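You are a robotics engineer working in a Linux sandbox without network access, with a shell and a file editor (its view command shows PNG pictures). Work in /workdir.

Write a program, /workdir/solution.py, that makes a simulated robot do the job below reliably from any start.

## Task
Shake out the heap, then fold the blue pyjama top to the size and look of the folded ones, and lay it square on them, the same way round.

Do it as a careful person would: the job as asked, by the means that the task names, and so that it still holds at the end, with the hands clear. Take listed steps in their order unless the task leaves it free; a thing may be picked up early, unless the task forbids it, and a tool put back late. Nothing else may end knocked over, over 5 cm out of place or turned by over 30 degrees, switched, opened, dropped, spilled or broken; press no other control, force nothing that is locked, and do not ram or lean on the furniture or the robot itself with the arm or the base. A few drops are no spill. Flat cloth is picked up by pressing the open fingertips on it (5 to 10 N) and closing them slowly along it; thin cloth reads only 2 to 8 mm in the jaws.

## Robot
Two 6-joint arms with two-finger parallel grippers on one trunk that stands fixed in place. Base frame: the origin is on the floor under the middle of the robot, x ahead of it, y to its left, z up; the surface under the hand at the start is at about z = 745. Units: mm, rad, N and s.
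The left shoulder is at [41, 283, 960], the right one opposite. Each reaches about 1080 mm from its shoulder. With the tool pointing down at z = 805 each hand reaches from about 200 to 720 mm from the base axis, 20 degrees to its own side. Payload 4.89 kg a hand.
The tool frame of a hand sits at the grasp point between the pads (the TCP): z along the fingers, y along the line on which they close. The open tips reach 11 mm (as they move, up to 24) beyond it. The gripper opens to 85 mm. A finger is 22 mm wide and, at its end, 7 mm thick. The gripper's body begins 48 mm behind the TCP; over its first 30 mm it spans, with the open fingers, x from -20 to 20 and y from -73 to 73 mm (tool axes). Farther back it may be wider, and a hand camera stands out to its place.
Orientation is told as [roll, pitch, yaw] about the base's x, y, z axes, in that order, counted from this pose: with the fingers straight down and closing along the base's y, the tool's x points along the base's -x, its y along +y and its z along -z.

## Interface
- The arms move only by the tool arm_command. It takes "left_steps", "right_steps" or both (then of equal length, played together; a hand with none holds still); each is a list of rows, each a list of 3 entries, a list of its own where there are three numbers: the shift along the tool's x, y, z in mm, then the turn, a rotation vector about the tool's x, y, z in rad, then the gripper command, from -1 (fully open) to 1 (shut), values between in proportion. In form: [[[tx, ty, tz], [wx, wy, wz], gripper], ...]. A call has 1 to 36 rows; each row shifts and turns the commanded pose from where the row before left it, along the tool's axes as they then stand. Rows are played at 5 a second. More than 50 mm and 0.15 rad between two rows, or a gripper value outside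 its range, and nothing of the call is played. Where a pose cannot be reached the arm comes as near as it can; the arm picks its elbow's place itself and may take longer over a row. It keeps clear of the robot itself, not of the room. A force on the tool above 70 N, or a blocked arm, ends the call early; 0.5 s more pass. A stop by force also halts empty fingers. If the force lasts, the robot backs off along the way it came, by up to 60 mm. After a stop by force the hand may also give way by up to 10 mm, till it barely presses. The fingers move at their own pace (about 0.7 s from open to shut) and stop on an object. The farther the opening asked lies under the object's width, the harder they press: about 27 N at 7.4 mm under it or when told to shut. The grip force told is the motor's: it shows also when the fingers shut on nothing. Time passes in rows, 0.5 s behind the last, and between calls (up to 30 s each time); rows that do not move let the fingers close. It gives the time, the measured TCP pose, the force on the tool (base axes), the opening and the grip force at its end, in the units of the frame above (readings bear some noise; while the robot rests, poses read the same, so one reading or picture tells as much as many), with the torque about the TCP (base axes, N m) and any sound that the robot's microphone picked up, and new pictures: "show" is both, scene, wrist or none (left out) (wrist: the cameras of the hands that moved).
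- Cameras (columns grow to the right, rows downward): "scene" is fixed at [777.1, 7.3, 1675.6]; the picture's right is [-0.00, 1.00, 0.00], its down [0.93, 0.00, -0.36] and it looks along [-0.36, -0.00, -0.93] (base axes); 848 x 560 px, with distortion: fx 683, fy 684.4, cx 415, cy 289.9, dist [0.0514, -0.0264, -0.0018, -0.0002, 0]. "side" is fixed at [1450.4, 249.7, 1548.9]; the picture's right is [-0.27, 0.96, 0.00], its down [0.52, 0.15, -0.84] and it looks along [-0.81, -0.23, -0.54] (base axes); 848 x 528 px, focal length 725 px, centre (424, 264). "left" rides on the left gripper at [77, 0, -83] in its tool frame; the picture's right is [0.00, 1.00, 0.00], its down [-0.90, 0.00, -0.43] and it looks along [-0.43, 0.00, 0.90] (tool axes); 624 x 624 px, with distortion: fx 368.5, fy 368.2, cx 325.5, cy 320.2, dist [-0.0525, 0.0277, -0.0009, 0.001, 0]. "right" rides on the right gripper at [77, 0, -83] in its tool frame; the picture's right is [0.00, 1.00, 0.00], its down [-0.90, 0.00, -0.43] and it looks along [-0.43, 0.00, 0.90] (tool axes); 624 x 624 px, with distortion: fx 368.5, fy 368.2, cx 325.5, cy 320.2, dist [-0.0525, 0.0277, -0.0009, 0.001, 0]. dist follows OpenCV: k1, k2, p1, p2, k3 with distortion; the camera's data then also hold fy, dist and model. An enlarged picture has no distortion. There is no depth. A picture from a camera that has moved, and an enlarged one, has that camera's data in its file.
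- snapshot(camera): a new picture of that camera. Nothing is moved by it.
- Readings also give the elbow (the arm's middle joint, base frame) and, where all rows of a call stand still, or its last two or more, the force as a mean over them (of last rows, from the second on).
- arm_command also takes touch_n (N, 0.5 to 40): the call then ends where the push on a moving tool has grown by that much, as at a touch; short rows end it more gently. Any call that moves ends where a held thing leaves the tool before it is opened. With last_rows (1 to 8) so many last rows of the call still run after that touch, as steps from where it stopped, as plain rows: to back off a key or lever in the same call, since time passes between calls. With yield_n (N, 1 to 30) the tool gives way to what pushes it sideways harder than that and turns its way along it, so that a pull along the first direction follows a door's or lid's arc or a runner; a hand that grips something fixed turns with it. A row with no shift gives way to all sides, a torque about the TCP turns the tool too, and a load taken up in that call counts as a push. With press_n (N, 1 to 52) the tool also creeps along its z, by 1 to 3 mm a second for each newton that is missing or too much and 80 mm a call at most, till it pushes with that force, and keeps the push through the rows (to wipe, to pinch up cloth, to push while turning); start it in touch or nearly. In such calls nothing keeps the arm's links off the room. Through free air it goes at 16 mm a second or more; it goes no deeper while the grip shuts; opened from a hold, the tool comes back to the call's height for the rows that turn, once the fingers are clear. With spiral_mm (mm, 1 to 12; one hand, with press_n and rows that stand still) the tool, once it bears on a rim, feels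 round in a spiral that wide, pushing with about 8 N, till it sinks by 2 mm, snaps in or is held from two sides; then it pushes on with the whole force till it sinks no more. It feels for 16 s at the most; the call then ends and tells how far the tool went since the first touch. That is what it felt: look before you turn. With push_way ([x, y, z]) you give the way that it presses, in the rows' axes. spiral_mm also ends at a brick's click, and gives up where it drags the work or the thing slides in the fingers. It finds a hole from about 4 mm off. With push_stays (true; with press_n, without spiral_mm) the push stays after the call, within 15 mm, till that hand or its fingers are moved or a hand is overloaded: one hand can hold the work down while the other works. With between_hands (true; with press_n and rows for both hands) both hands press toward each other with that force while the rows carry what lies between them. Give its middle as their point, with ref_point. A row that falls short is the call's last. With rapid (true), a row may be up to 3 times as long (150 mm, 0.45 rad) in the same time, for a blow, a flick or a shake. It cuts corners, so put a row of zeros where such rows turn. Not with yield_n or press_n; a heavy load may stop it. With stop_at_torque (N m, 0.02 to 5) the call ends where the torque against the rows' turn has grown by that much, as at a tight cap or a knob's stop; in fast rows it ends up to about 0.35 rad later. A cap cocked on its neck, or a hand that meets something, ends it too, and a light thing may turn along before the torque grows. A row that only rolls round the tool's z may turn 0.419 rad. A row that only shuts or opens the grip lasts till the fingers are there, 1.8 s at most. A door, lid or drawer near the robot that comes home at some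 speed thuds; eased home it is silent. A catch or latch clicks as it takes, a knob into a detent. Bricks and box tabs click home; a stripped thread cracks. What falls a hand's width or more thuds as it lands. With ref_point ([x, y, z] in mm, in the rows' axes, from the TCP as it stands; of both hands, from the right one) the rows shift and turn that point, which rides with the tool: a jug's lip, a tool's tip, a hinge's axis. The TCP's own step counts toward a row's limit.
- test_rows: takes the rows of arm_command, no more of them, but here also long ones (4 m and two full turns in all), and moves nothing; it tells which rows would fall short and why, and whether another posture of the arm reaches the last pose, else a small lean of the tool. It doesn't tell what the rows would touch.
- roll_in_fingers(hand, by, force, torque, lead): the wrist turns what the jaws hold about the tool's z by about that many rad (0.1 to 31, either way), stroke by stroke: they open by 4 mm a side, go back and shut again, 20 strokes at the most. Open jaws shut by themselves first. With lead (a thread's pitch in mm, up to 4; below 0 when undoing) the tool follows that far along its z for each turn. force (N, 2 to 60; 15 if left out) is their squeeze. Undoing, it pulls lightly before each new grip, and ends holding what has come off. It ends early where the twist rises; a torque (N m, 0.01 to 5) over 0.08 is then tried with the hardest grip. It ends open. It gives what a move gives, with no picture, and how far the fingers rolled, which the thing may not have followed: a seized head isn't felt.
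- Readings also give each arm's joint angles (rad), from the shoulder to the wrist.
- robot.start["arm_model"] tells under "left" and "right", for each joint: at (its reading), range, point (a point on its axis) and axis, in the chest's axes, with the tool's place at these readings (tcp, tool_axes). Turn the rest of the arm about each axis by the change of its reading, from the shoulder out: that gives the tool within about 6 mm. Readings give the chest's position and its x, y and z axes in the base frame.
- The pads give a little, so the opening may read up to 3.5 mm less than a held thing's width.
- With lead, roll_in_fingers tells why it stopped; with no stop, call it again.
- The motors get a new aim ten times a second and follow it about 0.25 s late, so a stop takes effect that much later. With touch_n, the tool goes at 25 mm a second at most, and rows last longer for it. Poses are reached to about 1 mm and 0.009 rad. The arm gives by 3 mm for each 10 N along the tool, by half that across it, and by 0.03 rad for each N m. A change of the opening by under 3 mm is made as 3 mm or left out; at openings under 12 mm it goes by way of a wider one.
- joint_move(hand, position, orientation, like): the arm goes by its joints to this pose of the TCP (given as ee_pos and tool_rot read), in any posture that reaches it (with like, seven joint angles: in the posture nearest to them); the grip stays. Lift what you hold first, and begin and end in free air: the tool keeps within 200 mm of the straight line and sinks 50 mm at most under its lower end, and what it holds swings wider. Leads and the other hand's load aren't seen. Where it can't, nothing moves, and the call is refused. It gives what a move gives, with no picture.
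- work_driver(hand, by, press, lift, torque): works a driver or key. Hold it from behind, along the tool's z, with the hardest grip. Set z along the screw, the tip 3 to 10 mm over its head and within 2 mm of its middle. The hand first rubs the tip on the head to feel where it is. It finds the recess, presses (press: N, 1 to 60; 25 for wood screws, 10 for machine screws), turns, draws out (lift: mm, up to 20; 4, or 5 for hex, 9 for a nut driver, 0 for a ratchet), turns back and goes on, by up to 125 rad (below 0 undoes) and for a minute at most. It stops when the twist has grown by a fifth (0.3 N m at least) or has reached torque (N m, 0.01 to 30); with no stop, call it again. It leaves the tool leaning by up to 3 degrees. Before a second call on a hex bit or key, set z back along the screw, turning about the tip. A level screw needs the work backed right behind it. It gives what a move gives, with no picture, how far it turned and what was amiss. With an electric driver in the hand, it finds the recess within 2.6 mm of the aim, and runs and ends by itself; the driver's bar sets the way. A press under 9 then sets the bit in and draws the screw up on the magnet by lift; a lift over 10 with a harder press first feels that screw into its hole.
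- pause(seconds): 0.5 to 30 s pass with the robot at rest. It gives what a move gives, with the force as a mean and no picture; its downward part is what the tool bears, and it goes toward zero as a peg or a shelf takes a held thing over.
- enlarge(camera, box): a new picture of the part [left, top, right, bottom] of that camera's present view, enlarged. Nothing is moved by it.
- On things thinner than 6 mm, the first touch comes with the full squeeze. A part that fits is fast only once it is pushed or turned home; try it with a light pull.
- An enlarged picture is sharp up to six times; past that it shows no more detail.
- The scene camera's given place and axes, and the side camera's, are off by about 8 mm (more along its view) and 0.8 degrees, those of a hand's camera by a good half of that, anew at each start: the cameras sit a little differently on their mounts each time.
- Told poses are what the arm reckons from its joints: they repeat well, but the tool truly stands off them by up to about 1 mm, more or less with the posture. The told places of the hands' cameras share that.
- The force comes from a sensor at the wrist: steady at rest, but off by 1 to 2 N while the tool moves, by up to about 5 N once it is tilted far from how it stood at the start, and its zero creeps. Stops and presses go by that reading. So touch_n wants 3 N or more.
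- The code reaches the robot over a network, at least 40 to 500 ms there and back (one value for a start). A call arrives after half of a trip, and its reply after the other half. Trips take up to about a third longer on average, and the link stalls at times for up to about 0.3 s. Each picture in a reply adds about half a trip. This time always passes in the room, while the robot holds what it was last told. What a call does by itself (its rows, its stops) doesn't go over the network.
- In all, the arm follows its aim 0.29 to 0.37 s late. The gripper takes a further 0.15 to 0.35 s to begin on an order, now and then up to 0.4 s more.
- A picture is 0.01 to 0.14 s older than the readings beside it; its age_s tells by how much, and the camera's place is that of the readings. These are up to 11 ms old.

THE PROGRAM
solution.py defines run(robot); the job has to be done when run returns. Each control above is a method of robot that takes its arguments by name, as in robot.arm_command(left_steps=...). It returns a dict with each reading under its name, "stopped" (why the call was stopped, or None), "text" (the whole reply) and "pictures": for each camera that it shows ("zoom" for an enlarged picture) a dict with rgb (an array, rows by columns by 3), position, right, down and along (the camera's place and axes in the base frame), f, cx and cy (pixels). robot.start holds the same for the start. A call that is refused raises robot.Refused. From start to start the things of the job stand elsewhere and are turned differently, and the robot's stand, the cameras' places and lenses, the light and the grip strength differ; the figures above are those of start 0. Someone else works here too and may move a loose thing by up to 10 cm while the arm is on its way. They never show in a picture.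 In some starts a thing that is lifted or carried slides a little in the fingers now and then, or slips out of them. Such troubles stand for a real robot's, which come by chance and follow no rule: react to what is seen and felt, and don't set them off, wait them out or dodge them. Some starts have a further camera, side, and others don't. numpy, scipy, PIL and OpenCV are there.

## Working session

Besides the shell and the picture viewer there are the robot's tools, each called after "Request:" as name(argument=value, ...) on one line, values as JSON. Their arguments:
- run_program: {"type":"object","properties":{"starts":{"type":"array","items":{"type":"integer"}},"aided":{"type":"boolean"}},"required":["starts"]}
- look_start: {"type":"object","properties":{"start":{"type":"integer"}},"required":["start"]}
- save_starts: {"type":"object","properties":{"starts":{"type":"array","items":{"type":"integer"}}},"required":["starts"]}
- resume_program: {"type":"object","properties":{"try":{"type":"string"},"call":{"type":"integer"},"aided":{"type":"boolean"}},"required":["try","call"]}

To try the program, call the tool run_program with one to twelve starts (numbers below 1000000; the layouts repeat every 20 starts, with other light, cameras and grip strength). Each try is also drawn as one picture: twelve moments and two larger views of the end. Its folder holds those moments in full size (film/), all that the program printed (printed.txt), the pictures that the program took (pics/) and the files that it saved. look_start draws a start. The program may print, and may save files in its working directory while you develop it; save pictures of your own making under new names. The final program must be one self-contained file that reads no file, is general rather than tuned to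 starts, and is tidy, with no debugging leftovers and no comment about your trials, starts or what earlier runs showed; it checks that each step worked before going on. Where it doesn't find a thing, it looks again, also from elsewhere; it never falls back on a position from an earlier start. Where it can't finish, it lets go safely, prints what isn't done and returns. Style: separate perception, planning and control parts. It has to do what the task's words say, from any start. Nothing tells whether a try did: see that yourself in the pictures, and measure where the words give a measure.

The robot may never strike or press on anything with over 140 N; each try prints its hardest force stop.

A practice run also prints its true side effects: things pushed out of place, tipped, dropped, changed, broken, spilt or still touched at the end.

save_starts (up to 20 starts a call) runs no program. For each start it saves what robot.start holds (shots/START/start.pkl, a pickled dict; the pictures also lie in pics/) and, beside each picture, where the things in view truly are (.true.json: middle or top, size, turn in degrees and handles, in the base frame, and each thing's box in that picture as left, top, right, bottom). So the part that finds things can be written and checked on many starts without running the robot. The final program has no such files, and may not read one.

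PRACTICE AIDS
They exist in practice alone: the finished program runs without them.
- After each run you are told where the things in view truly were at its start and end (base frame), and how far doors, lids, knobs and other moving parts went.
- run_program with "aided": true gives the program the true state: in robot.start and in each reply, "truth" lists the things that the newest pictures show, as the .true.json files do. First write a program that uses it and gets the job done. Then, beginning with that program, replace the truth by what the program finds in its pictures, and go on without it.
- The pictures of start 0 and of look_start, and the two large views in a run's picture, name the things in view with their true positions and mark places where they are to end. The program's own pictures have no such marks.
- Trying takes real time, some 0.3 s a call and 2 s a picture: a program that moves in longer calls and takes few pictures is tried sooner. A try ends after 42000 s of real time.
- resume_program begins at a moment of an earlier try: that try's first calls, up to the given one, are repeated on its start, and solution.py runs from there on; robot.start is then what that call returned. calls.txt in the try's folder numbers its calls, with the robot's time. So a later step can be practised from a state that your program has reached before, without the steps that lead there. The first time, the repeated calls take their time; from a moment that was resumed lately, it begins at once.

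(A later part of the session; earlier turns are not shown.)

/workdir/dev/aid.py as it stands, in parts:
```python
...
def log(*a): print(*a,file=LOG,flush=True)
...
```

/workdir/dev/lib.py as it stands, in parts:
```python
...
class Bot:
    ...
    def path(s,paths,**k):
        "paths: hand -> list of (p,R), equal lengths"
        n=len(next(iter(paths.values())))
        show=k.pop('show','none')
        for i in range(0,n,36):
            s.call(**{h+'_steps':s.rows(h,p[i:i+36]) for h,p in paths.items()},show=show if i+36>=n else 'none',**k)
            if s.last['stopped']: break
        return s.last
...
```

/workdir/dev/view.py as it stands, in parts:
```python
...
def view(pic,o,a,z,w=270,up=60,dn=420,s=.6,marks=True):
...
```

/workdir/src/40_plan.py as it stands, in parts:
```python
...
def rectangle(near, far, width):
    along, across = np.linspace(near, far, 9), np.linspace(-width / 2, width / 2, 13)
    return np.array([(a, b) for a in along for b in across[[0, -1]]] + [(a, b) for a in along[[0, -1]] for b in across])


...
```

```bash
cd /workdir; cat > dev/stereo.py <<'E'
import sys,pickle,cv2,numpy as np
sys.path.insert(0,'/workdir/dev'); from view import *
def rect(pic,o,a,z,w,up,dn,s):
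    return view(pic,o,a,z,w,up,dn,s,False)
def sweep(d,o,a,zs,w=150,up=160,dn=160,s=.8,sig=5):
    sc=[]
    for z in zs:
        f=[]
        for h in ('left','right'):
            g=np.log(rect(d['zoom'][h],o,a,z,w,up,dn,s).astype('f4').mean(2)+3)
            g=cv2.GaussianBlur(g,(0,0),1.)-cv2.GaussianBlur(g,(0,0),6); f.append(g)
        B=lambda x: cv2.GaussianBlur(x,(0,0),sig)
        sc.append(B(f[0]*f[1])/np.sqrt(B(f[0]**2)*B(f[1]**2)+1e-12))
    sc=np.array(sc); return np.array(zs)[sc.argmax(0)],sc.max(0)
if __name__=='__main__':
    rows=[]
    for k in sys.argv[1:]:
        d=pickle.load(open(f'runs/{k}/h_end.pkl','rb'))
        x=max([t for t in d['truth'] if 'yaw' in t],key=lambda t:t['centre'][2]); a=-np.array([np.cos(np.radians(x['yaw']-90)),np.sin(np.radians(x['yaw']-90))]); o=x['centre']
        print([(t['name'],t['centre'],t.get('size')) for t in d['truth']])
        z,c=sweep(d,o,a,np.arange(780,860,2.))
        col=cv2.applyColorMap(np.clip((z-786)*255/64,0,255).astype('u1'),cv2.COLORMAP_TURBO); col[c<.35]//=4
        ims=[rect(d['zoom'][h],o,a,808,150,160,160,.8) for h in ('left','right')]+[col]
        for im in ims: cv2.rectangle(im,(int((150-94.5)/.8),int((160-114.5)/.8)),(int((150+94.5)/.8),int((160+114.5)/.8)),(0,0,255),1)
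        rows.append(np.vstack(ims)); print(k,np.percentile(z[80:320,100:275][c[80:320,100:275]>.35],[5,25,50,75,95])-786)
    cv2.imwrite('/tmp/m.png',np.hstack(rows))
E
python3 dev/stereo.py 009_start{0,7,8,2,10}
```

```text
Traceback (most recent call last):
  File "/workdir/dev/stereo.py", line 19, in <module>
    x=max([t for t in d['truth'] if 'yaw' in t],key=lambda t:t['centre'][2]); a=-np.array([np.cos(np.radians(x['yaw']-90)),np.sin(np.radians(x['yaw']-90))]); o=x['centre']
ValueError: max() iterable argument is empty
```

```bash
cd /workdir; python3 - <<'E'
import re
s=open('dev/stereo.py').read()
s=s.replace("x=max([t for t in d['truth'] if 'yaw' in t]","st=pickle.load(open('shots/%d/start.pkl'%(int(k.split('start')[1])%20),'rb')); tr=json.load(open('shots/%d/pics/000_scene.true.json'%(int(k.split('start')[1])%20))); tr=tr if isinstance(tr,list) else tr.get('things',tr); x=max([t for t in tr if 'yaw' in t]")
open('dev/stereo.py','w').write(s)
E
ls shots/0 shots/0/pics; cat shots/0/pics/000_scene.true.json | head -c 1500; python3 dev/stereo.py 009_start{0,7,8,2,10}
```

```text
shots/0:
pics
start.pkl

shots/0/pics:
000_left.json
000_left.png
000_left.true.json
000_right.json
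000_right.png
000_right.true.json
000_scene.json
000_scene.png
000_scene.true.json
000_side.json
000_side.png
000_side.true.json
{"time_s": 0.0, "things": [{"name": "blue pyjama top", "centre": [728.0, -218.0, 777.0], "corners": [[800.0, -292.0, 756.0], [774.0, -102.0, 757.0], [665.0, -126.0, 751.0], [711.0, -338.0, 749.0]], "top_z": 853.0, "own_corners": [[799.0, -268.0, 747.0], [731.0, -227.0, 746.0], [764.0, -114.0, 746.0], [716.0, -311.0, 746.0]], "lies_open": 0.2, "neck": [684.0, -135.0, 747.0], "box": [149, 468, 336, 580]}, {"name": "folded pyjama top", "centre": [519.0, 32.0, 776.0], "size": [189.0, 229.0, 21.0], "yaw": 129.0, "tilt": 0, "foot_top_z": [766.0, 786.0], "box": [348, 285, 536, 469]}, {"name": "folded pyjama top", "centre": [511.0, 32.0, 755.0], "size": [189.0, 229.0, 21.0], "yaw": 126.0, "tilt": 0, "foot_top_z": [745.0, 766.0], "box": [353, 286, 476, 462]}]}[('blue pyjama top', [524.0, 48.0, 800.0], None)]
009_start0 [-2. 14. 24. 42. 70.]
[('blue pyjama top', [563.0, 47.0, 804.0], None)]
009_start7 [ 2. 20. 26. 42. 66.]
[('blue pyjama top', [560.0, 0.0, 799.0], None)]
009_start8 [-2. 10. 18. 24. 40.]
[('blue pyjama top', [532.0, 37.0, 797.0], None)]
009_start2 [-6. -2.  6. 14. 46.]
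[('blue pyjama top', [437.0, -50.0, 802.0], None)]
009_start10 [ 4. 18. 22. 26. 60.]
```

View /tmp/m.png

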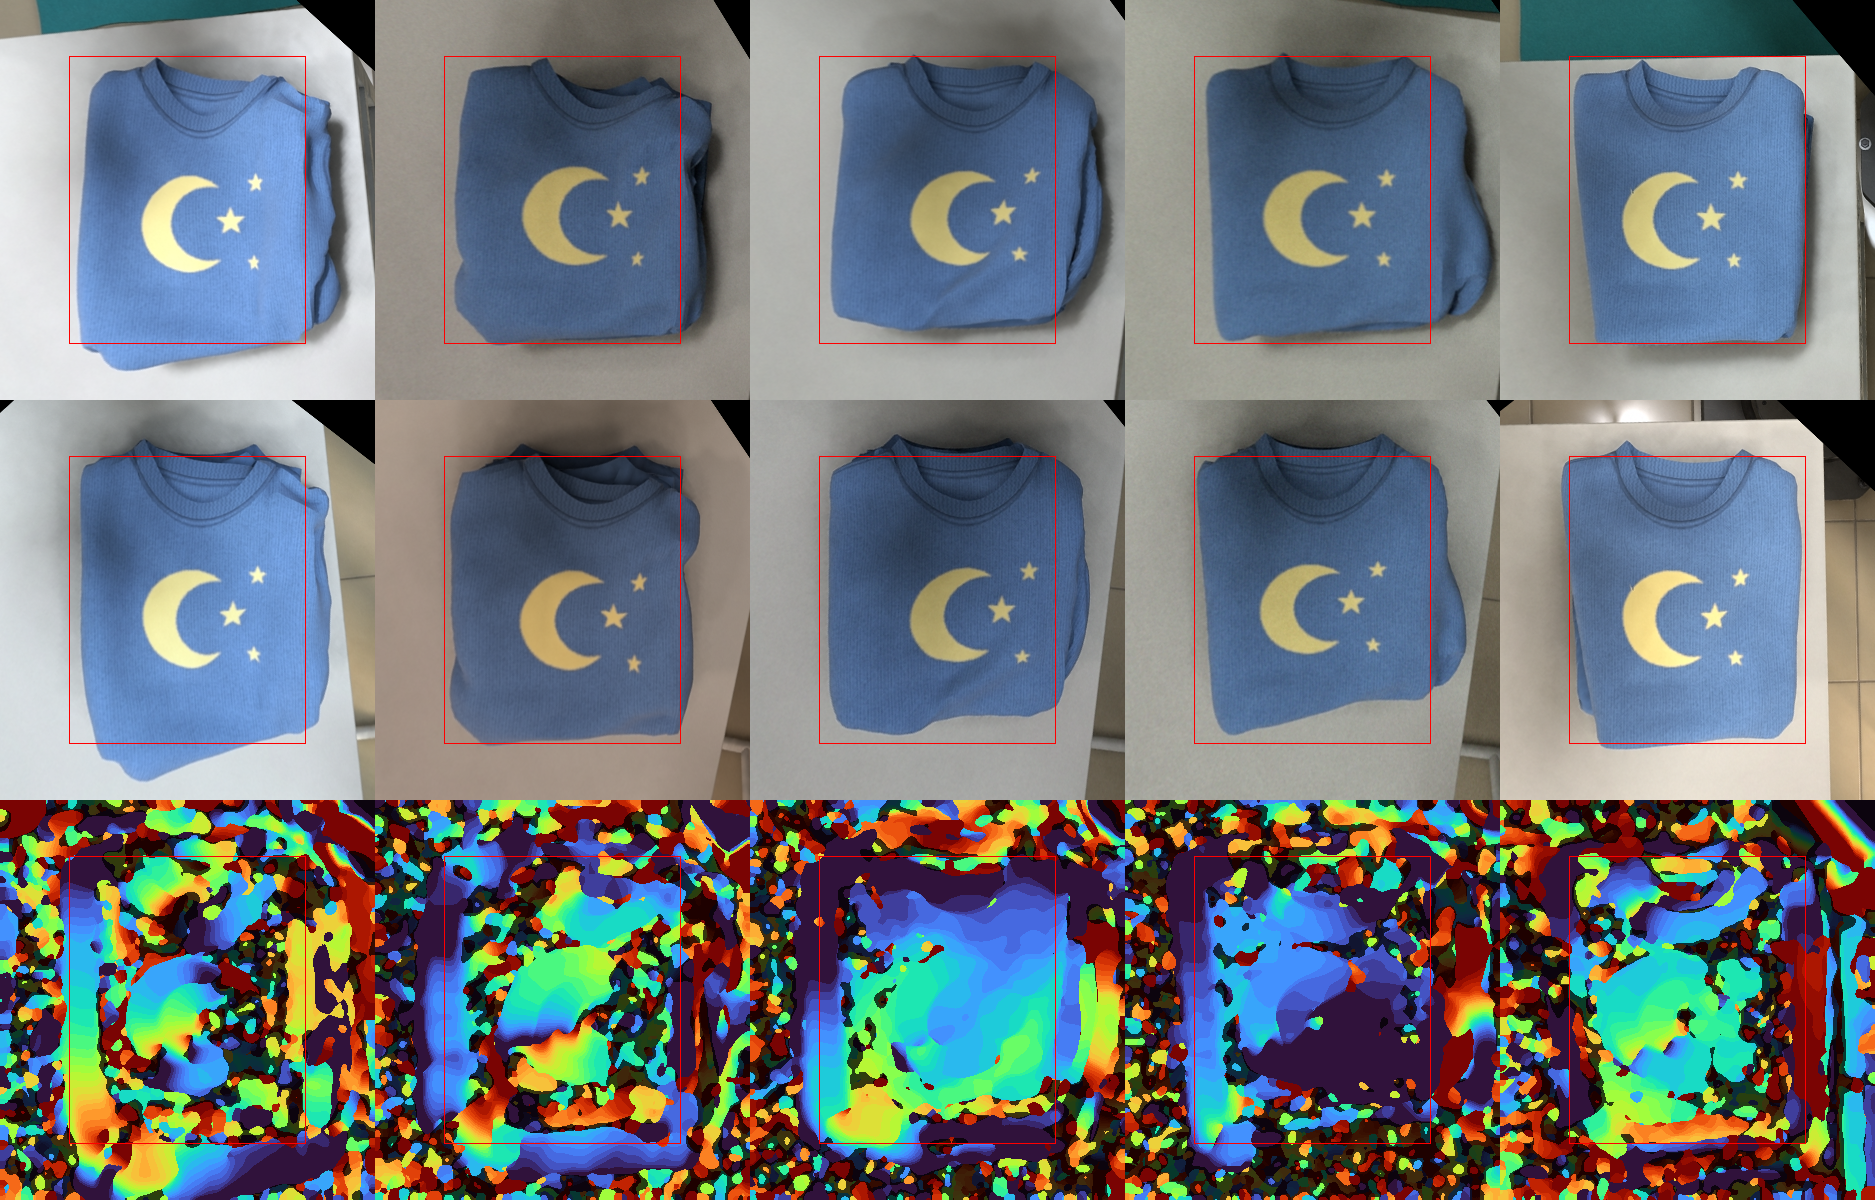

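```bash
cd /workdir; for k in 0 7 8 2 10 16; do echo $k $(grep -o '^[a-z_]* {\|"lies_open": [0-9.]*' runs/009_start$k/log.txt | tr -d '{\n' | sed 's/"lies_open"://g'); done; python3 - <<'E'
import pickle,glob
for f in sorted(glob.glob('runs/00[47]_*/*.pkl')):
    d=pickle.load(open(f,'rb'))
    try:
        t=[x for x in d['truth'] if x['name'].startswith('blue')][0]; print(f,list(d.keys())[:6],t['lies_open'],t['top_z'])
    except Exception as e: print(f,list(d.keys())[:6])
E
tail -2 runs/009_start10/log.txt | cut -c1-600
```

```text
0 a_sleeves 0.61b_hem 0.83d_half 0.47h_end 0.3
7 a_sleeves 0.59b_hem 0.79d_half 0.49h_end 0.27
8 a_sleeves 0.45b_hem 0.59d_half 0.41h_end 0.29
2 a_sleeves 0.69b_hem 0.9d_half 0.43h_end 0.31
10 a_sleeves 0.69b_hem 0.91d_half 0.5h_end 0.29
16 a_sleeves 0.61b_hem 0.89
runs/004_start0/flat.pkl ['stopped', 'text', 'time_s', 'left_ee_pos', 'left_tool_rot', 'left_ft_force'] 0.61 785.0
runs/004_start0/zleft.pkl ['position', 'right', 'down', 'along', 'f', 'cx']
runs/004_start0/zright.pkl ['position', 'right', 'down', 'along', 'f', 'cx']
runs/004_start1/diag.pkl ['stopped', 'text', 'time_s', 'left_ee_pos', 'left_tool_rot', 'left_ft_force'] 0.28 824.0
runs/004_start1/lay0.pkl ['stopped', 'text', 'time_s', 'left_ee_pos', 'left_tool_rot', 'left_ft_force'] 0.37 796.0
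runs/004_start1/lay1.pkl ['stopped', 'text', 'time_s', 'left_ee_pos', 'left_tool_rot', 'left_ft_force'] 0.29 810.0
runs/004_start1/zleft.pkl ['position', 'right', 'down', 'along', 'f', 'cx']
runs/004_start1/zright.pkl ['position', 'right', 'down', 'along', 'f', 'cx']
runs/004_start2/flat.pkl ['stopped', 'text', 'time_s', 'left_ee_pos', 'left_tool_rot', 'left_ft_force'] 0.51 788.0
runs/004_start2/zleft.pkl ['position', 'right', 'down', 'along', 'f', 'cx']
runs/004_start2/zright.pkl ['position', 'right', 'down', 'along', 'f', 'cx']
runs/004_start3/diag.pkl ['stopped', 'text', 'time_s', 'left_ee_pos', 'left_tool_rot', 'left_ft_force'] 0.44 803.0
runs/004_start3/lay0.pkl ['stopped', 'text', 'time_s', 'left_ee_pos', 'left_tool_rot', 'left_ft_force'] 0.3 812.0
runs/004_start3/lay1.pkl ['stopped', 'text', 'time_s', 'left_ee_pos', 'left_tool_rot', 'left_ft_force'] 0.31 804.0
runs/004_start3/zleft.pkl ['position', 'right', 'down', 'along', 'f', 'cx']
runs/004_start3/zright.pkl ['position', 'right', 'down', 'along', 'f', 'cx']
runs/004_start5/diag.pkl ['stopped', 'text', 'time_s', 'left_ee_pos', 'left_tool_rot', 'left_ft_force'] 0.42 805.0
runs/004_start5/lay0.pkl ['stopped', 'text', 'time_s', 'left_ee_pos', 'left_tool_rot', 'left_ft_force'] 0.31 809.0
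runs/004_start5/lay1.pkl ['stopped', 'text', 'time_s', 'left_ee_pos', 'left_tool_rot', 'left_ft_force'] 0.29 811.0
runs/004_start5/zleft.pkl ['position', 'right', 'down', 'along', 'f', 'cx']
runs/004_start5/zright.pkl ['position', 'right', 'down', 'along', 'f', 'cx']
runs/004_start7/flat.pkl ['stopped', 'text', 'time_s', 'left_ee_pos', 'left_tool_rot', 'left_ft_force'] 0.29 74.0
runs/004_start7/zleft.pkl ['position', 'right', 'down', 'along', 'f', 'cx']
runs/004_start7/zright.pkl ['position', 'right', 'down', 'along', 'f', 'cx']
runs/007_start0/end.pkl ['stopped', 'text', 'time_s', 'left_ee_pos', 'left_tool_rot', 'left_ft_force'] 0.44 834.0
runs/007_start0/flat.pkl ['stopped', 'text', 'time_s', 'left_ee_pos', 'left_tool_rot', 'left_ft_force'] 0.78 793.0
runs/007_start0/side-1.pkl ['stopped', 'text', 'time_s', 'left_ee_pos', 'left_tool_rot', 'left_ft_force'] 0.56 825.0
runs/007_start0/side1.pkl ['stopped', 'text', 'time_s', 'left_ee_pos', 'left_tool_rot', 'left_ft_force'] 0.65 820.0
runs/007_start2/end.pkl ['stopped', 'text', 'time_s', 'left_ee_pos', 'left_tool_rot', 'left_ft_force'] 0.51 819.0
runs/007_start2/flat.pkl ['stopped', 'text', 'time_s', 'left_ee_pos', 'left_tool_rot', 'left_ft_force'] 0.71 785.0
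runs/007_start2/strip.pkl ['stopped', 'text', 'time_s', 'left_ee_pos', 'left_tool_rot', 'left_ft_force'] 0.42 791.0
runs/007_start20/end.pkl ['stopped', 'text', 'time_s', 'left_ee_pos', 'left_tool_rot', 'left_ft_force'] 0.32 837.0
runs/007_start20/flat.pkl ['stopped', 'text', 'time_s', 'left_ee_pos', 'left_tool_rot', 'left_ft_force'] 0.72 789.0
runs/007_start20/side-1.pkl ['stopped', 'text', 'time_s', 'left_ee_pos', 'left_tool_rot', 'left_ft_force'] 0.75 778.0
runs/007_start20/side1.pkl ['stopped', 'text', 'time_s', 'left_ee_pos', 'left_tool_rot', 'left_ft_force'] 0.75 780.0
runs/007_start22/end.pkl ['stopped', 'text', 'time_s', 'left_ee_pos', 'left_tool_rot', 'left_ft_force'] 0.71 779.0
runs/007_start22/flat.pkl ['stopped', 'text', 'time_s', 'left_ee_pos', 'left_tool_rot', 'left_ft_force'] 0.71 779.0
runs/007_start22/strip.pkl ['stopped', 'text', 'time_s', 'left_ee_pos', 'left_tool_rot', 'left_ft_force'] 0.71 779.0
runs/007_start42/end.pkl ['stopped', 'text', 'time_s', 'left_ee_pos', 'left_tool_rot', 'left_ft_force'] 0.39 845.0
runs/007_start42/flat.pkl ['stopped', 'text', 'time_s', 'left_ee_pos', 'left_tool_rot', 'left_ft_force'] 0.69 803.0
runs/007_start42/packet.pkl ['stopped', 'text', 'time_s', 'left_ee_pos', 'left_tool_rot', 'left_ft_force'] 0.4 795.0
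runs/007_start42/strip.pkl ['stopped', 'text', 'time_s', 'left_ee_pos', 'left_tool_rot', 'left_ft_force'] 0.39 796.0
runs/007_start62/end.pkl ['stopped', 'text', 'time_s', 'left_ee_pos', 'left_tool_rot', 'left_ft_force'] 0.29 822.0
runs/007_start62/first.pkl ['stopped', 'text', 'time_s', 'left_ee_pos', 'left_tool_rot', 'left_ft_force'] 0.29 822.0
runs/007_start62/flat.pkl ['stopped', 'text', 'time_s', 'left_ee_pos', 'left_tool_rot', 'left_ft_force'] 0.73 784.0
runs/007_start62/packet.pkl ['stopped', 'text', 'time_s', 'left_ee_pos', 'left_tool_rot', 'left_ft_force'] 0.29 822.0
runs/007_start62/strip.pkl ['stopped', 'text', 'time_s', 'left_ee_pos', 'left_tool_rot', 'left_ft_force'] 0.29 822.0
   t 164.4 5242 19 l:[480, 94, 1215] F[0.0, -0.3, 0.0] w29.7 f0.1 r:[479, -156, 1218] F[-0.3, 0.0, -0.5] w30.1 f0.0 
h_end {"name": "blue pyjama top", "centre": [437.0, -50.0, 802.0], "corners": [[427.0, -200.0, 787.0], [564.0, -26.0, 818.0], [457.0, 81.0, 799.0], [302.0, -56.0, 801.0]], "top_z": 831.0, "own_corners": [[392.0, -101.0, 796.0], [354.0, -69.0, 804.0], [425.0, -72.0, 799.0], [393.0, -57.0, 788.0]], "lies_open": 0.29, "neck": [353.0, -128.0, 788.0]}
```

```bash
cd /workdir; python3 - <<'E'
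import pickle,sys,cv2,numpy as np
sys.path.insert(0,'dev'); from geo import *
d=pickle.load(open('runs/003_start0/s1.pkl','rb')); print(d.keys(), d['pictures'].keys(), {k:v for k,v in d['pictures']['left'].items() if k!='rgb'})
ims=[]
for k in range(12):
    d=pickle.load(open(f'runs/003_start{k}/s2.pkl','rb'))
    ims.append(np.vstack([cv2.resize(np.asarray(d['pictures'][h]['rgb'])[:,:,::-1],(312,312),interpolation=cv2.INTER_AREA) for h in('left','right')]))
cv2.imwrite('/tmp/m.png',np.vstack([np.hstack(ims[:6]),np.hstack(ims[6:])]))
E
cat dev/e2.py
```

```text
dict_keys(['stopped', 'text', 'time_s', 'left_ee_pos', 'left_tool_rot', 'left_ft_force', 'left_wrist_torque', 'left_grip_width', 'left_finger_force', 'left_joint angles', 'left_elbow', 'right_ee_pos', 'right_tool_rot', 'right_ft_force', 'right_wrist_torque', 'right_grip_width', 'right_finger_force', 'right_joint angles', 'right_elbow', "left joints allow a turn about the tool's z of", "right joints allow a turn about the tool's z of", 'chest position', 'chest axes', 'truth', 'pictures']) dict_keys(['right', 'left']) {'position': array([ 474.9,  198.9, 1401.1]), 'right': array([-6.0e-04,  1.0e+00,  1.7e-03]), 'down': array([ 8.348e-01, -4.000e-04,  5.506e-01]), 'along': array([ 0.5506,  0.0018, -0.8347]), 'f': 368.5, 'cx': 325.5, 'cy': 320.2, 'fy': 368.2, 'dist': array([-0.0525,  0.0277, -0.0009,  0.001 ,  0.    ]), 'model': 'radial', 'age_s': 0.013}
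def run(robot):
    b=Bot(robot)
    print('abs',time.time())
    b.move(step=49,turn=.14,left=((560,200,1330),down(0,8,0)),right=((560,-200,1330),down(0,8,0)),hold=1,show='wrist'); b.info('survey')
    pickle.dump(b.last,open('s1.pkl','wb'))
    b.move(step=49,turn=.14,left=((650,300,1100),down(-90,0,0)),right=((650,-300,1100),down(90,0,0)),hold=1,show='wrist'); b.info('survey')
    pickle.dump(b.last,open('s2.pkl','wb'))
    print('abs',time.time())
```

View /tmp/m.png

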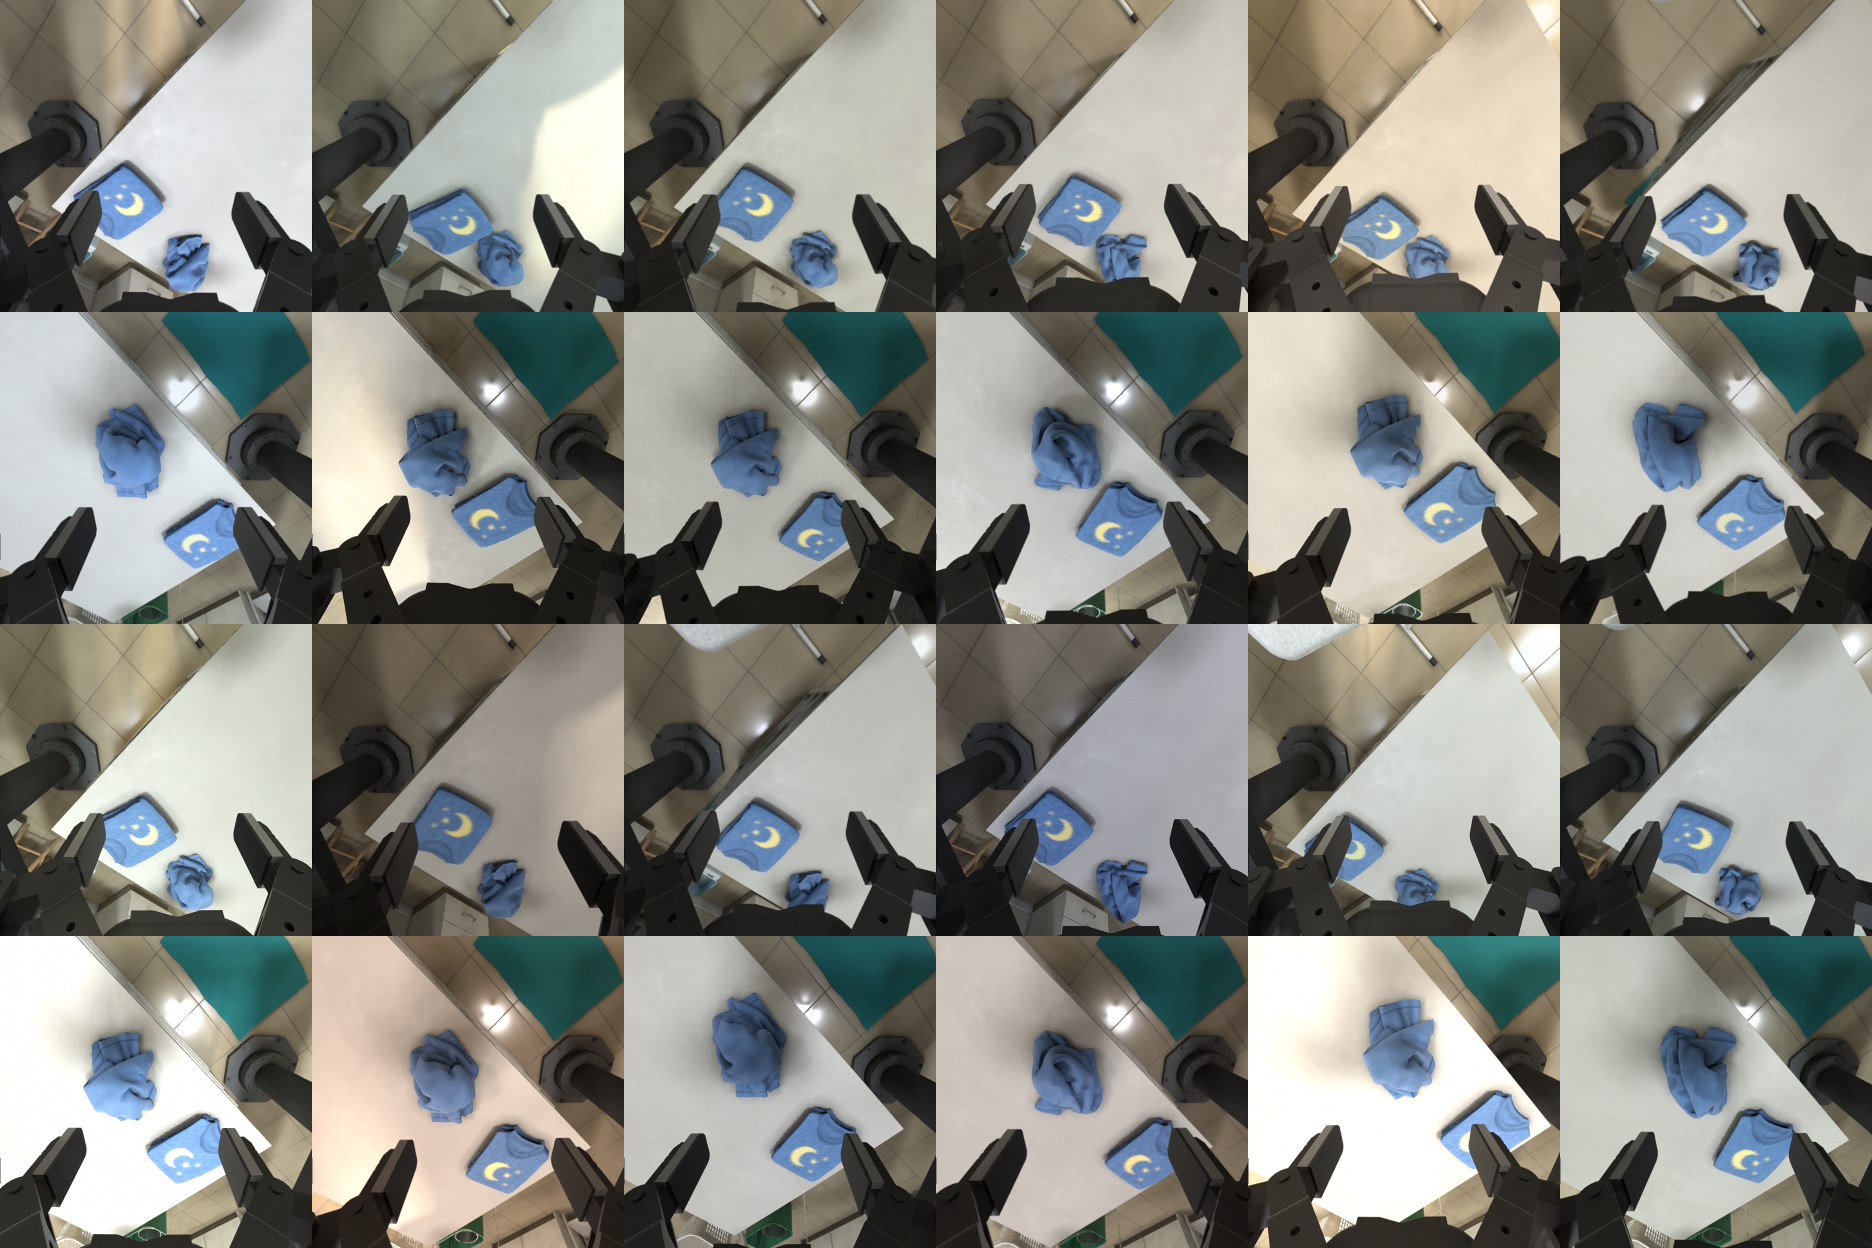

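```bash
cd /workdir; python3 - <<'E'
import pickle,sys,cv2,numpy as np
sys.path.insert(0,'dev'); from geo import *
ims=[]
for k in range(12):
    d=pickle.load(open(f'runs/003_start{k}/s1.pkl','rb'))
    ims.append(np.vstack([cv2.resize(np.asarray(d['pictures'][h]['rgb'])[:,:,::-1],(312,312),interpolation=cv2.INTER_AREA) for h in('left','right')]))
cv2.imwrite('/tmp/m2.png',np.vstack([np.hstack(ims[:6]),np.hstack(ims[6:])]))
ims=[]
for k in range(20):
    d=pickle.load(open(f'shots/{k}/start.pkl','rb'))
    ims.append(cv2.resize(np.asarray(d['pictures']['scene']['rgb'])[:,:,::-1],(376,248),interpolation=cv2.INTER_AREA))
    print(k,d['left_ee_pos'],d['right_ee_pos'],list(d['pictures']),np.round(d['pictures']['scene']['position']))
cv2.imwrite('/tmp/m3.png',np.vstack([np.hstack(ims[i:i+5]) for i in range(0,20,5)]))
E
```

```text
0 [515.5, 219.8, 1122.1] [572.0, -206.6, 1097.5] ['scene', 'right', 'left', 'side'] [ 777.    7. 1676.]
1 [527.9, 188.6, 1119.8] [688.2, -344.4, 1040.3] ['scene', 'right', 'left', 'side'] [ 343.   30. 1679.]
2 [627.2, 300.1, 1041.4] [631.4, -302.7, 1106.3] ['scene', 'right', 'left', 'side'] [ 371. -163. 1682.]
3 [525.0, 195.8, 1111.8] [533.1, -173.8, 1054.2] ['scene', 'right', 'left', 'side'] [ 327.  135. 1640.]
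4 [648.3, 269.9, 1024.8] [515.8, -313.2, 1049.7] ['scene', 'right', 'left', 'side'] [ 426.   25. 1722.]
5 [531.5, 176.7, 1095.2] [612.6, -261.7, 1081.4] ['scene', 'right', 'left', 'side'] [ 803. -105. 1670.]
6 [531.3, 178.6, 1066.6] [533.6, -172.0, 1123.1] ['scene', 'right', 'left', 'side'] [ 704.  -22. 1684.]
7 [532.0, 176.4, 1103.3] [567.2, -193.3, 1020.8] ['scene', 'right', 'left', 'side'] [ 500.   84. 1685.]
8 [586.8, 104.9, 1060.3] [555.6, -306.9, 1033.9] ['scene', 'right', 'left', 'side'] [ 519. -139. 1700.]
9 [573.2, 289.5, 1108.0] [655.7, -237.9, 1056.4] ['scene', 'right', 'left', 'side'] [ 754.   96. 1707.]
10 [534.6, 168.4, 1116.7] [519.6, -373.5, 1031.1] ['scene', 'right', 'left', 'side'] [ 411.  -33. 1702.]
11 [566.4, 202.3, 1067.8] [660.2, -295.0, 1020.6] ['scene', 'right', 'left', 'side'] [ 417.   13. 1709.]
12 [543.9, 136.7, 1078.0] [623.3, -249.5, 1105.8] ['scene', 'right', 'left', 'side'] [ 488. -150. 1686.]
13 [607.9, 136.2, 1087.3] [541.9, -459.0, 1065.1] ['scene', 'right', 'left', 'side'] [ 361.  -84. 1726.]
14 [575.3, 270.9, 1098.3] [552.9, -228.7, 1076.2] ['scene', 'right', 'left', 'side'] [ 672.  100. 1712.]
15 [620.4, 203.9, 1042.8] [605.2, -306.2, 1115.4] ['scene', 'right', 'left', 'side'] [ 351.  -47. 1685.]
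16 [631.6, 239.3, 1116.6] [494.9, -263.3, 1085.7] ['scene', 'right', 'left', 'side'] [ 859.    0. 1694.]
17 [636.2, 206.7, 1039.6] [603.8, -260.2, 1045.5] ['scene', 'right', 'left', 'side'] [ 578. -151. 1710.]
18 [529.5, 183.9, 1099.2] [513.8, -341.3, 1014.7] ['scene', 'right', 'left', 'side'] [ 825. -160. 1712.]
19 [639.6, 204.2, 1066.1] [586.5, -412.5, 1085.7] ['scene', 'right', 'left', 'side'] [ 316.  -71. 1738.]
```

```bash
cd /workdir; python3 - <<'E'
import pickle,sys,cv2,numpy as np
sys.path.insert(0,'dev'); from view import *
ims=[]
for k in (0,2,3,5):
    col=[]
    for f,h in (('s2','right'),('s1','right'),('s1','left')):
        d=pickle.load(open(f'runs/003_start{k}/{f}.pkl','rb'))
        t=[x for x in d['truth'] if x['name'].startswith('blue')][0]; c=np.array(t['centre'][:2]); s=.75
        im=view(d['pictures'][h],c,[1,0],750,170,170,170,s,False)
        for n,p in zip(['hR','hL','sL','sR','nk'],t['own_corners']+[t['neck']]):
            q=(int((170-(p[1]-c[1]))/s),int((170-(p[0]-c[0]))/s)); cv2.circle(im,q,4,(0,0,255),1); cv2.putText(im,'%s%d'%(n,p[2]-745),q,0,.5,(0,0,255),1)
        col.append(im)
    ims.append(np.vstack(col))
cv2.imwrite('/tmp/m.png',np.hstack(ims))
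E
```

```text
(no output)
```

View /tmp/m.png

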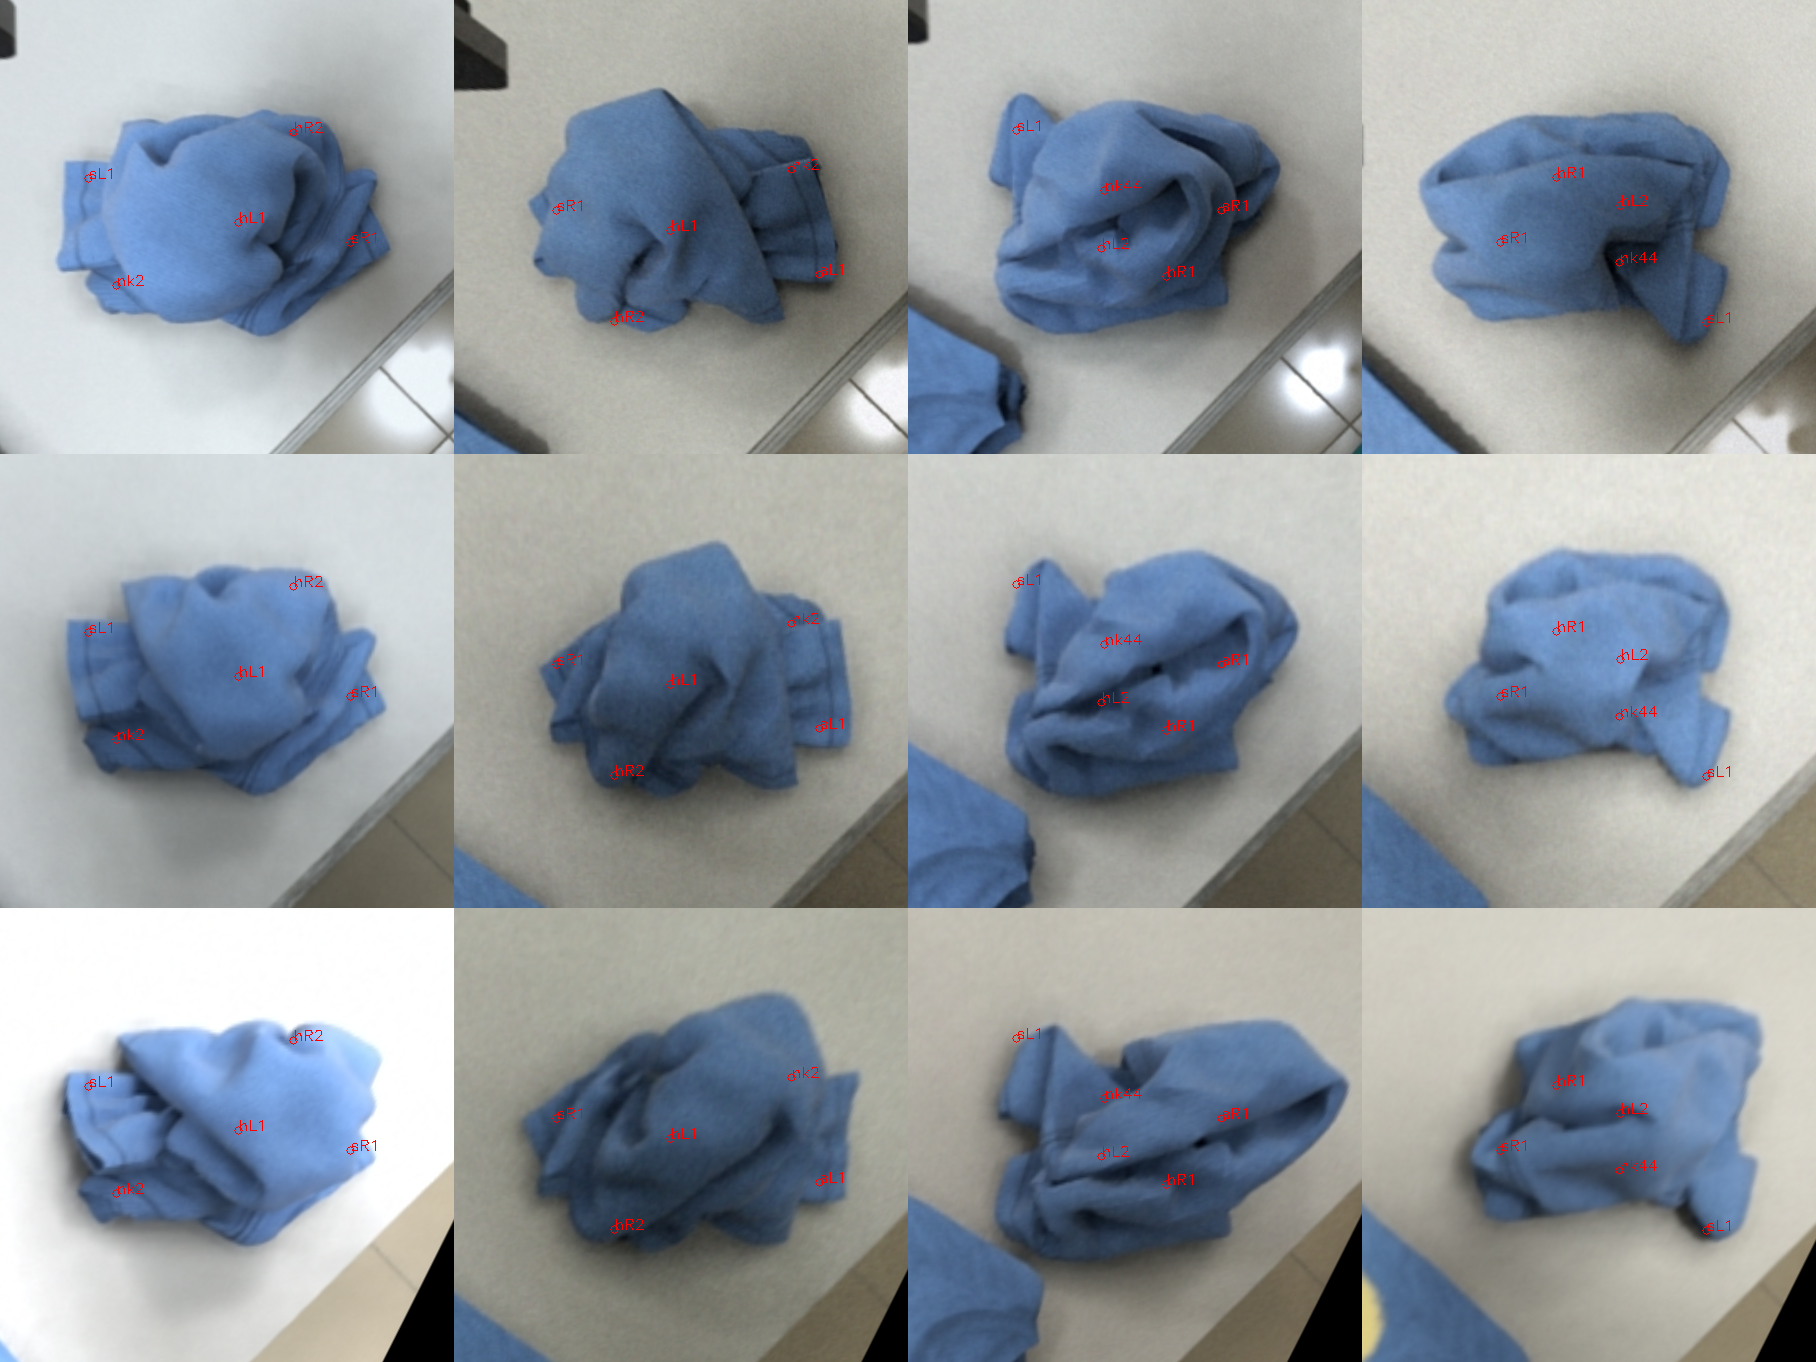

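```bash
cd /workdir; python3 - <<'E'
import pickle,sys,cv2,numpy as np,glob
sys.path.insert(0,'dev'); from view import *
ims=[]
for f in sorted(glob.glob('runs/007_*/flat.pkl'))+sorted(glob.glob('runs/004_*/diag.pkl'))+sorted(glob.glob('runs/004_*/lay0.pkl')):
    d=pickle.load(open(f,'rb'))
    t=[x for x in d['truth'] if x['name'].startswith('blue')][0]; c=np.array(t['centre'][:2]); s=1.3
    pics=d.get('zoom') or d['pictures']; p=pics.get('left') or list(pics.values())[0]
    im=view(p,c,[1,0],750,300,300,300,s,False)
    for n,p in zip(['hR','hL','sL','sR','nk'],t['own_corners']+[t['neck']]):
        q=(int((300-(p[1]-c[1]))/s),int((300-(p[0]-c[0]))/s)); cv2.circle(im,q,4,(0,0,255),1); cv2.putText(im,'%s'%(n),q,0,.5,(0,0,255),1)
    cv2.putText(im,f[5:]+' '+str('zoom' in d),(3,15),0,.5,(0,0,255),1); ims.append(im)
cv2.imwrite('/tmp/m.png',np.vstack([np.hstack(ims[i:i+4]) for i in range(0,12,4)]))
E
```

```text
(no output)
```

View /tmp/m.png

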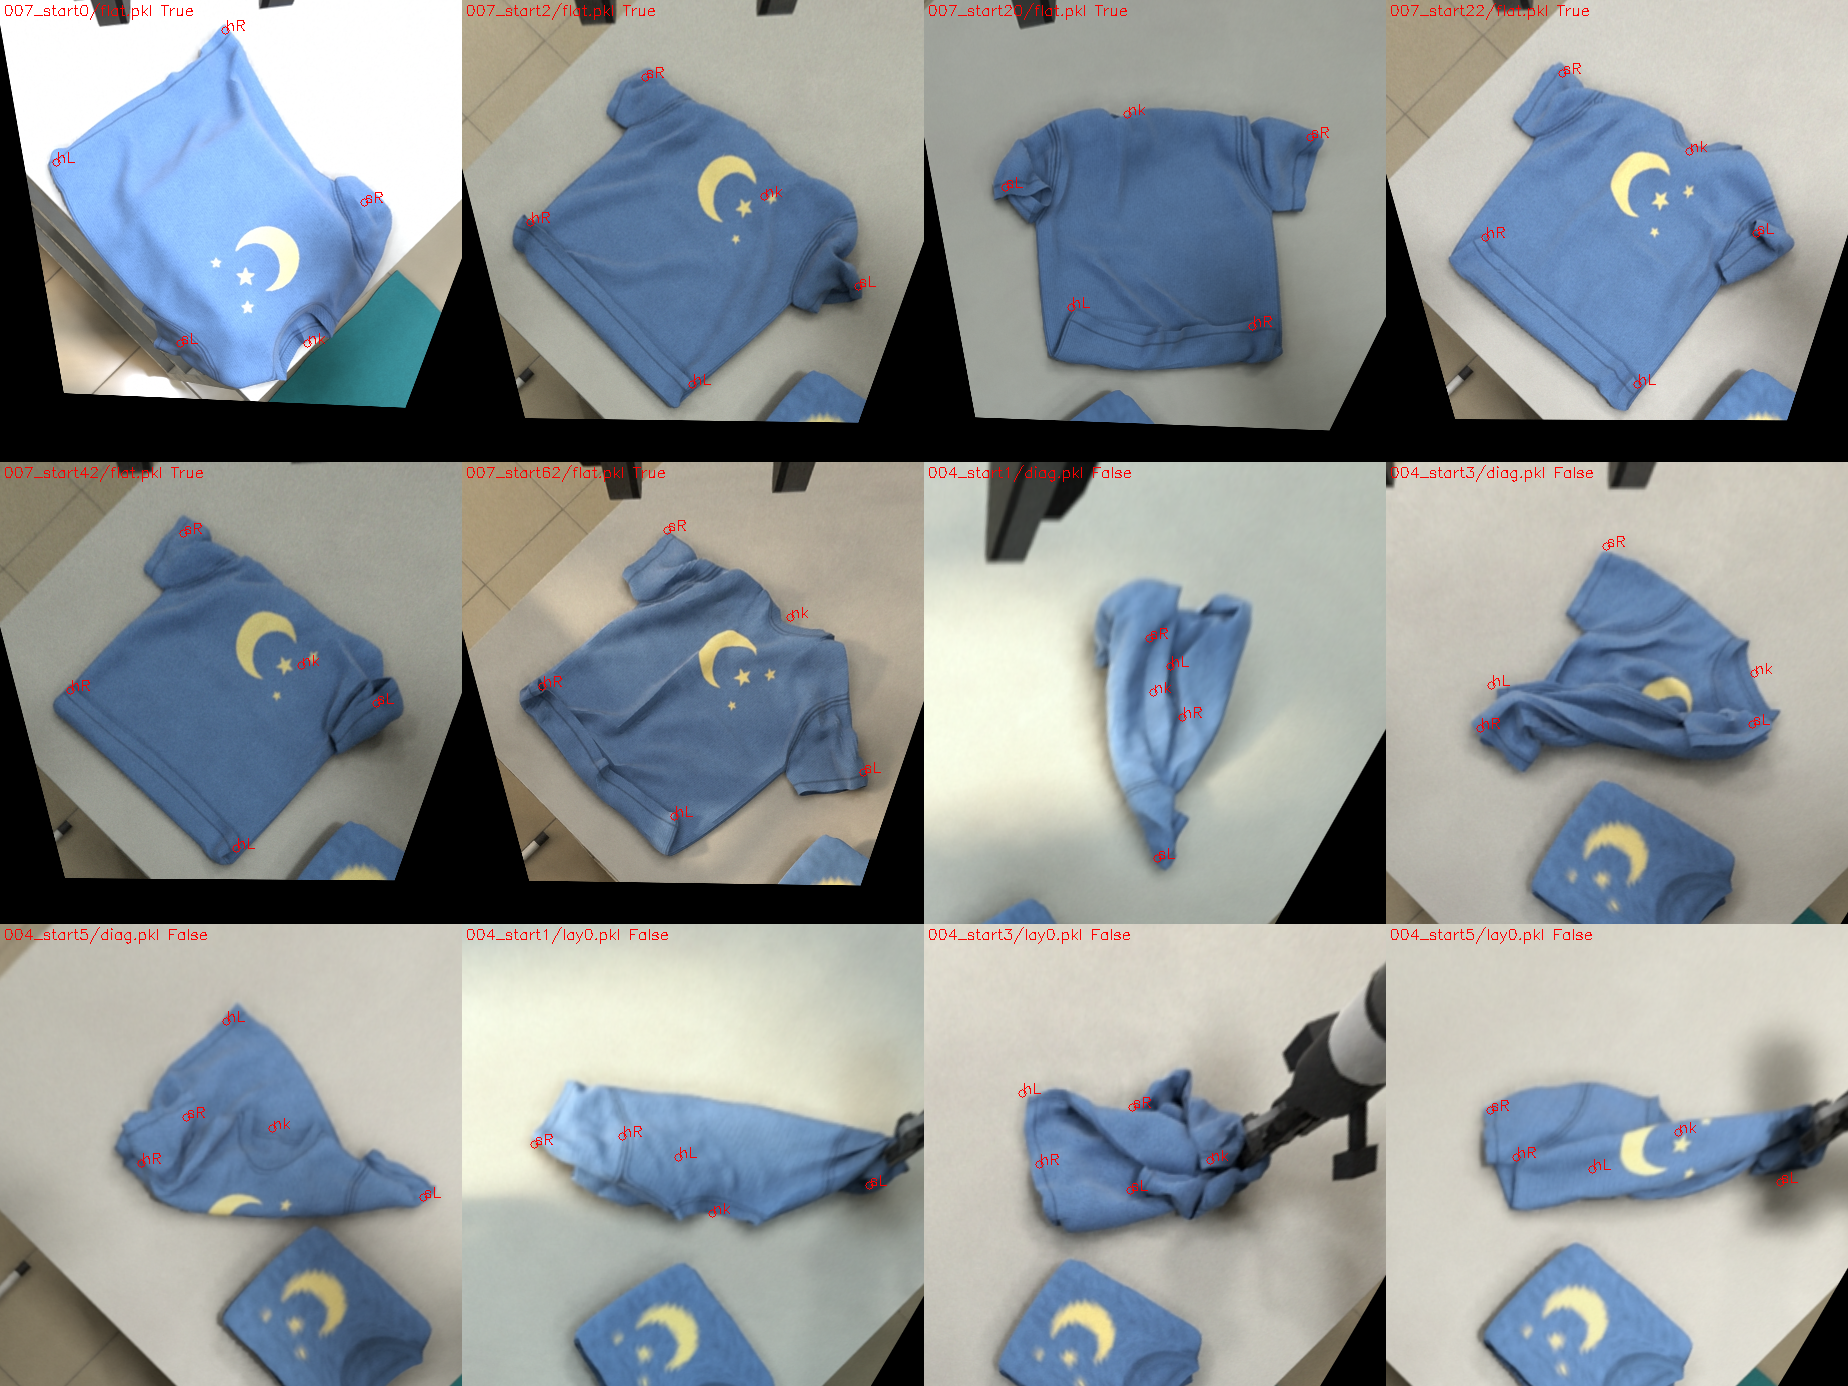

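```bash
cd /workdir; cat > dev/data.py <<'E'
import pickle,glob,os,numpy as np
def blue(truth): return [x for x in truth if x['name'].startswith('blue')][0]
def looks(pattern):
    for f in sorted(glob.glob('/workdir/runs/'+pattern)):
        d=pickle.load(open(f,'rb'))
        yield f[14:-4],d
def load_src(*names):
    ns={}
    files=sorted(glob.glob('/workdir/src/*.py'))
    for f in files: exec(compile(open(f).read(),f,'exec'),ns)
    return ns
E
python3 - <<'E'
import sys,cv2,numpy as np
sys.path.insert(0,'dev'); from data import *
rows=[]
pics=[]
for n,d in list(looks('009_*/b_hem.pkl'))+list(looks('007_*/flat.pkl')):
    pics+= [d['zoom'][h] for h in d['zoom']]
for n,d in looks('003_*/s2.pkl'): pics+=[d['pictures'][h] for h in d['pictures']]
for n,d in looks('004_start1/lay0.pkl'): pics+=[d['pictures'][h] for h in d['pictures']]
ims=[]
for p in pics:
    im=cv2.GaussianBlur(np.asarray(p['rgb']).astype('f4'),(0,0),1); s=im.sum(2)+20
    a=(im[...,2]-im[...,0])/s; b=(im[...,2]-im[...,1])/s
    H=np.histogram2d(b.ravel(),a.ravel(),bins=(110,180),range=((-.25,.3),(-.4,.5)))[0]
    v=cv2.applyColorMap(np.clip(np.log1p(H)*30,0,255).astype('u1'),cv2.COLORMAP_INFERNO)
    v[50,::3]=255; v[::3,80]=255; v[::3,100]=128; v[60,::3]=128; v[0]=90; v[:,0]=90
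    ims.append(v)
while len(ims)%10: ims.append(ims[0]*0)
cv2.imwrite('/tmp/m.png',np.vstack([np.hstack(ims[i:i+10]) for i in range(0,len(ims),10)]))
E
```

```text
(no output)
```

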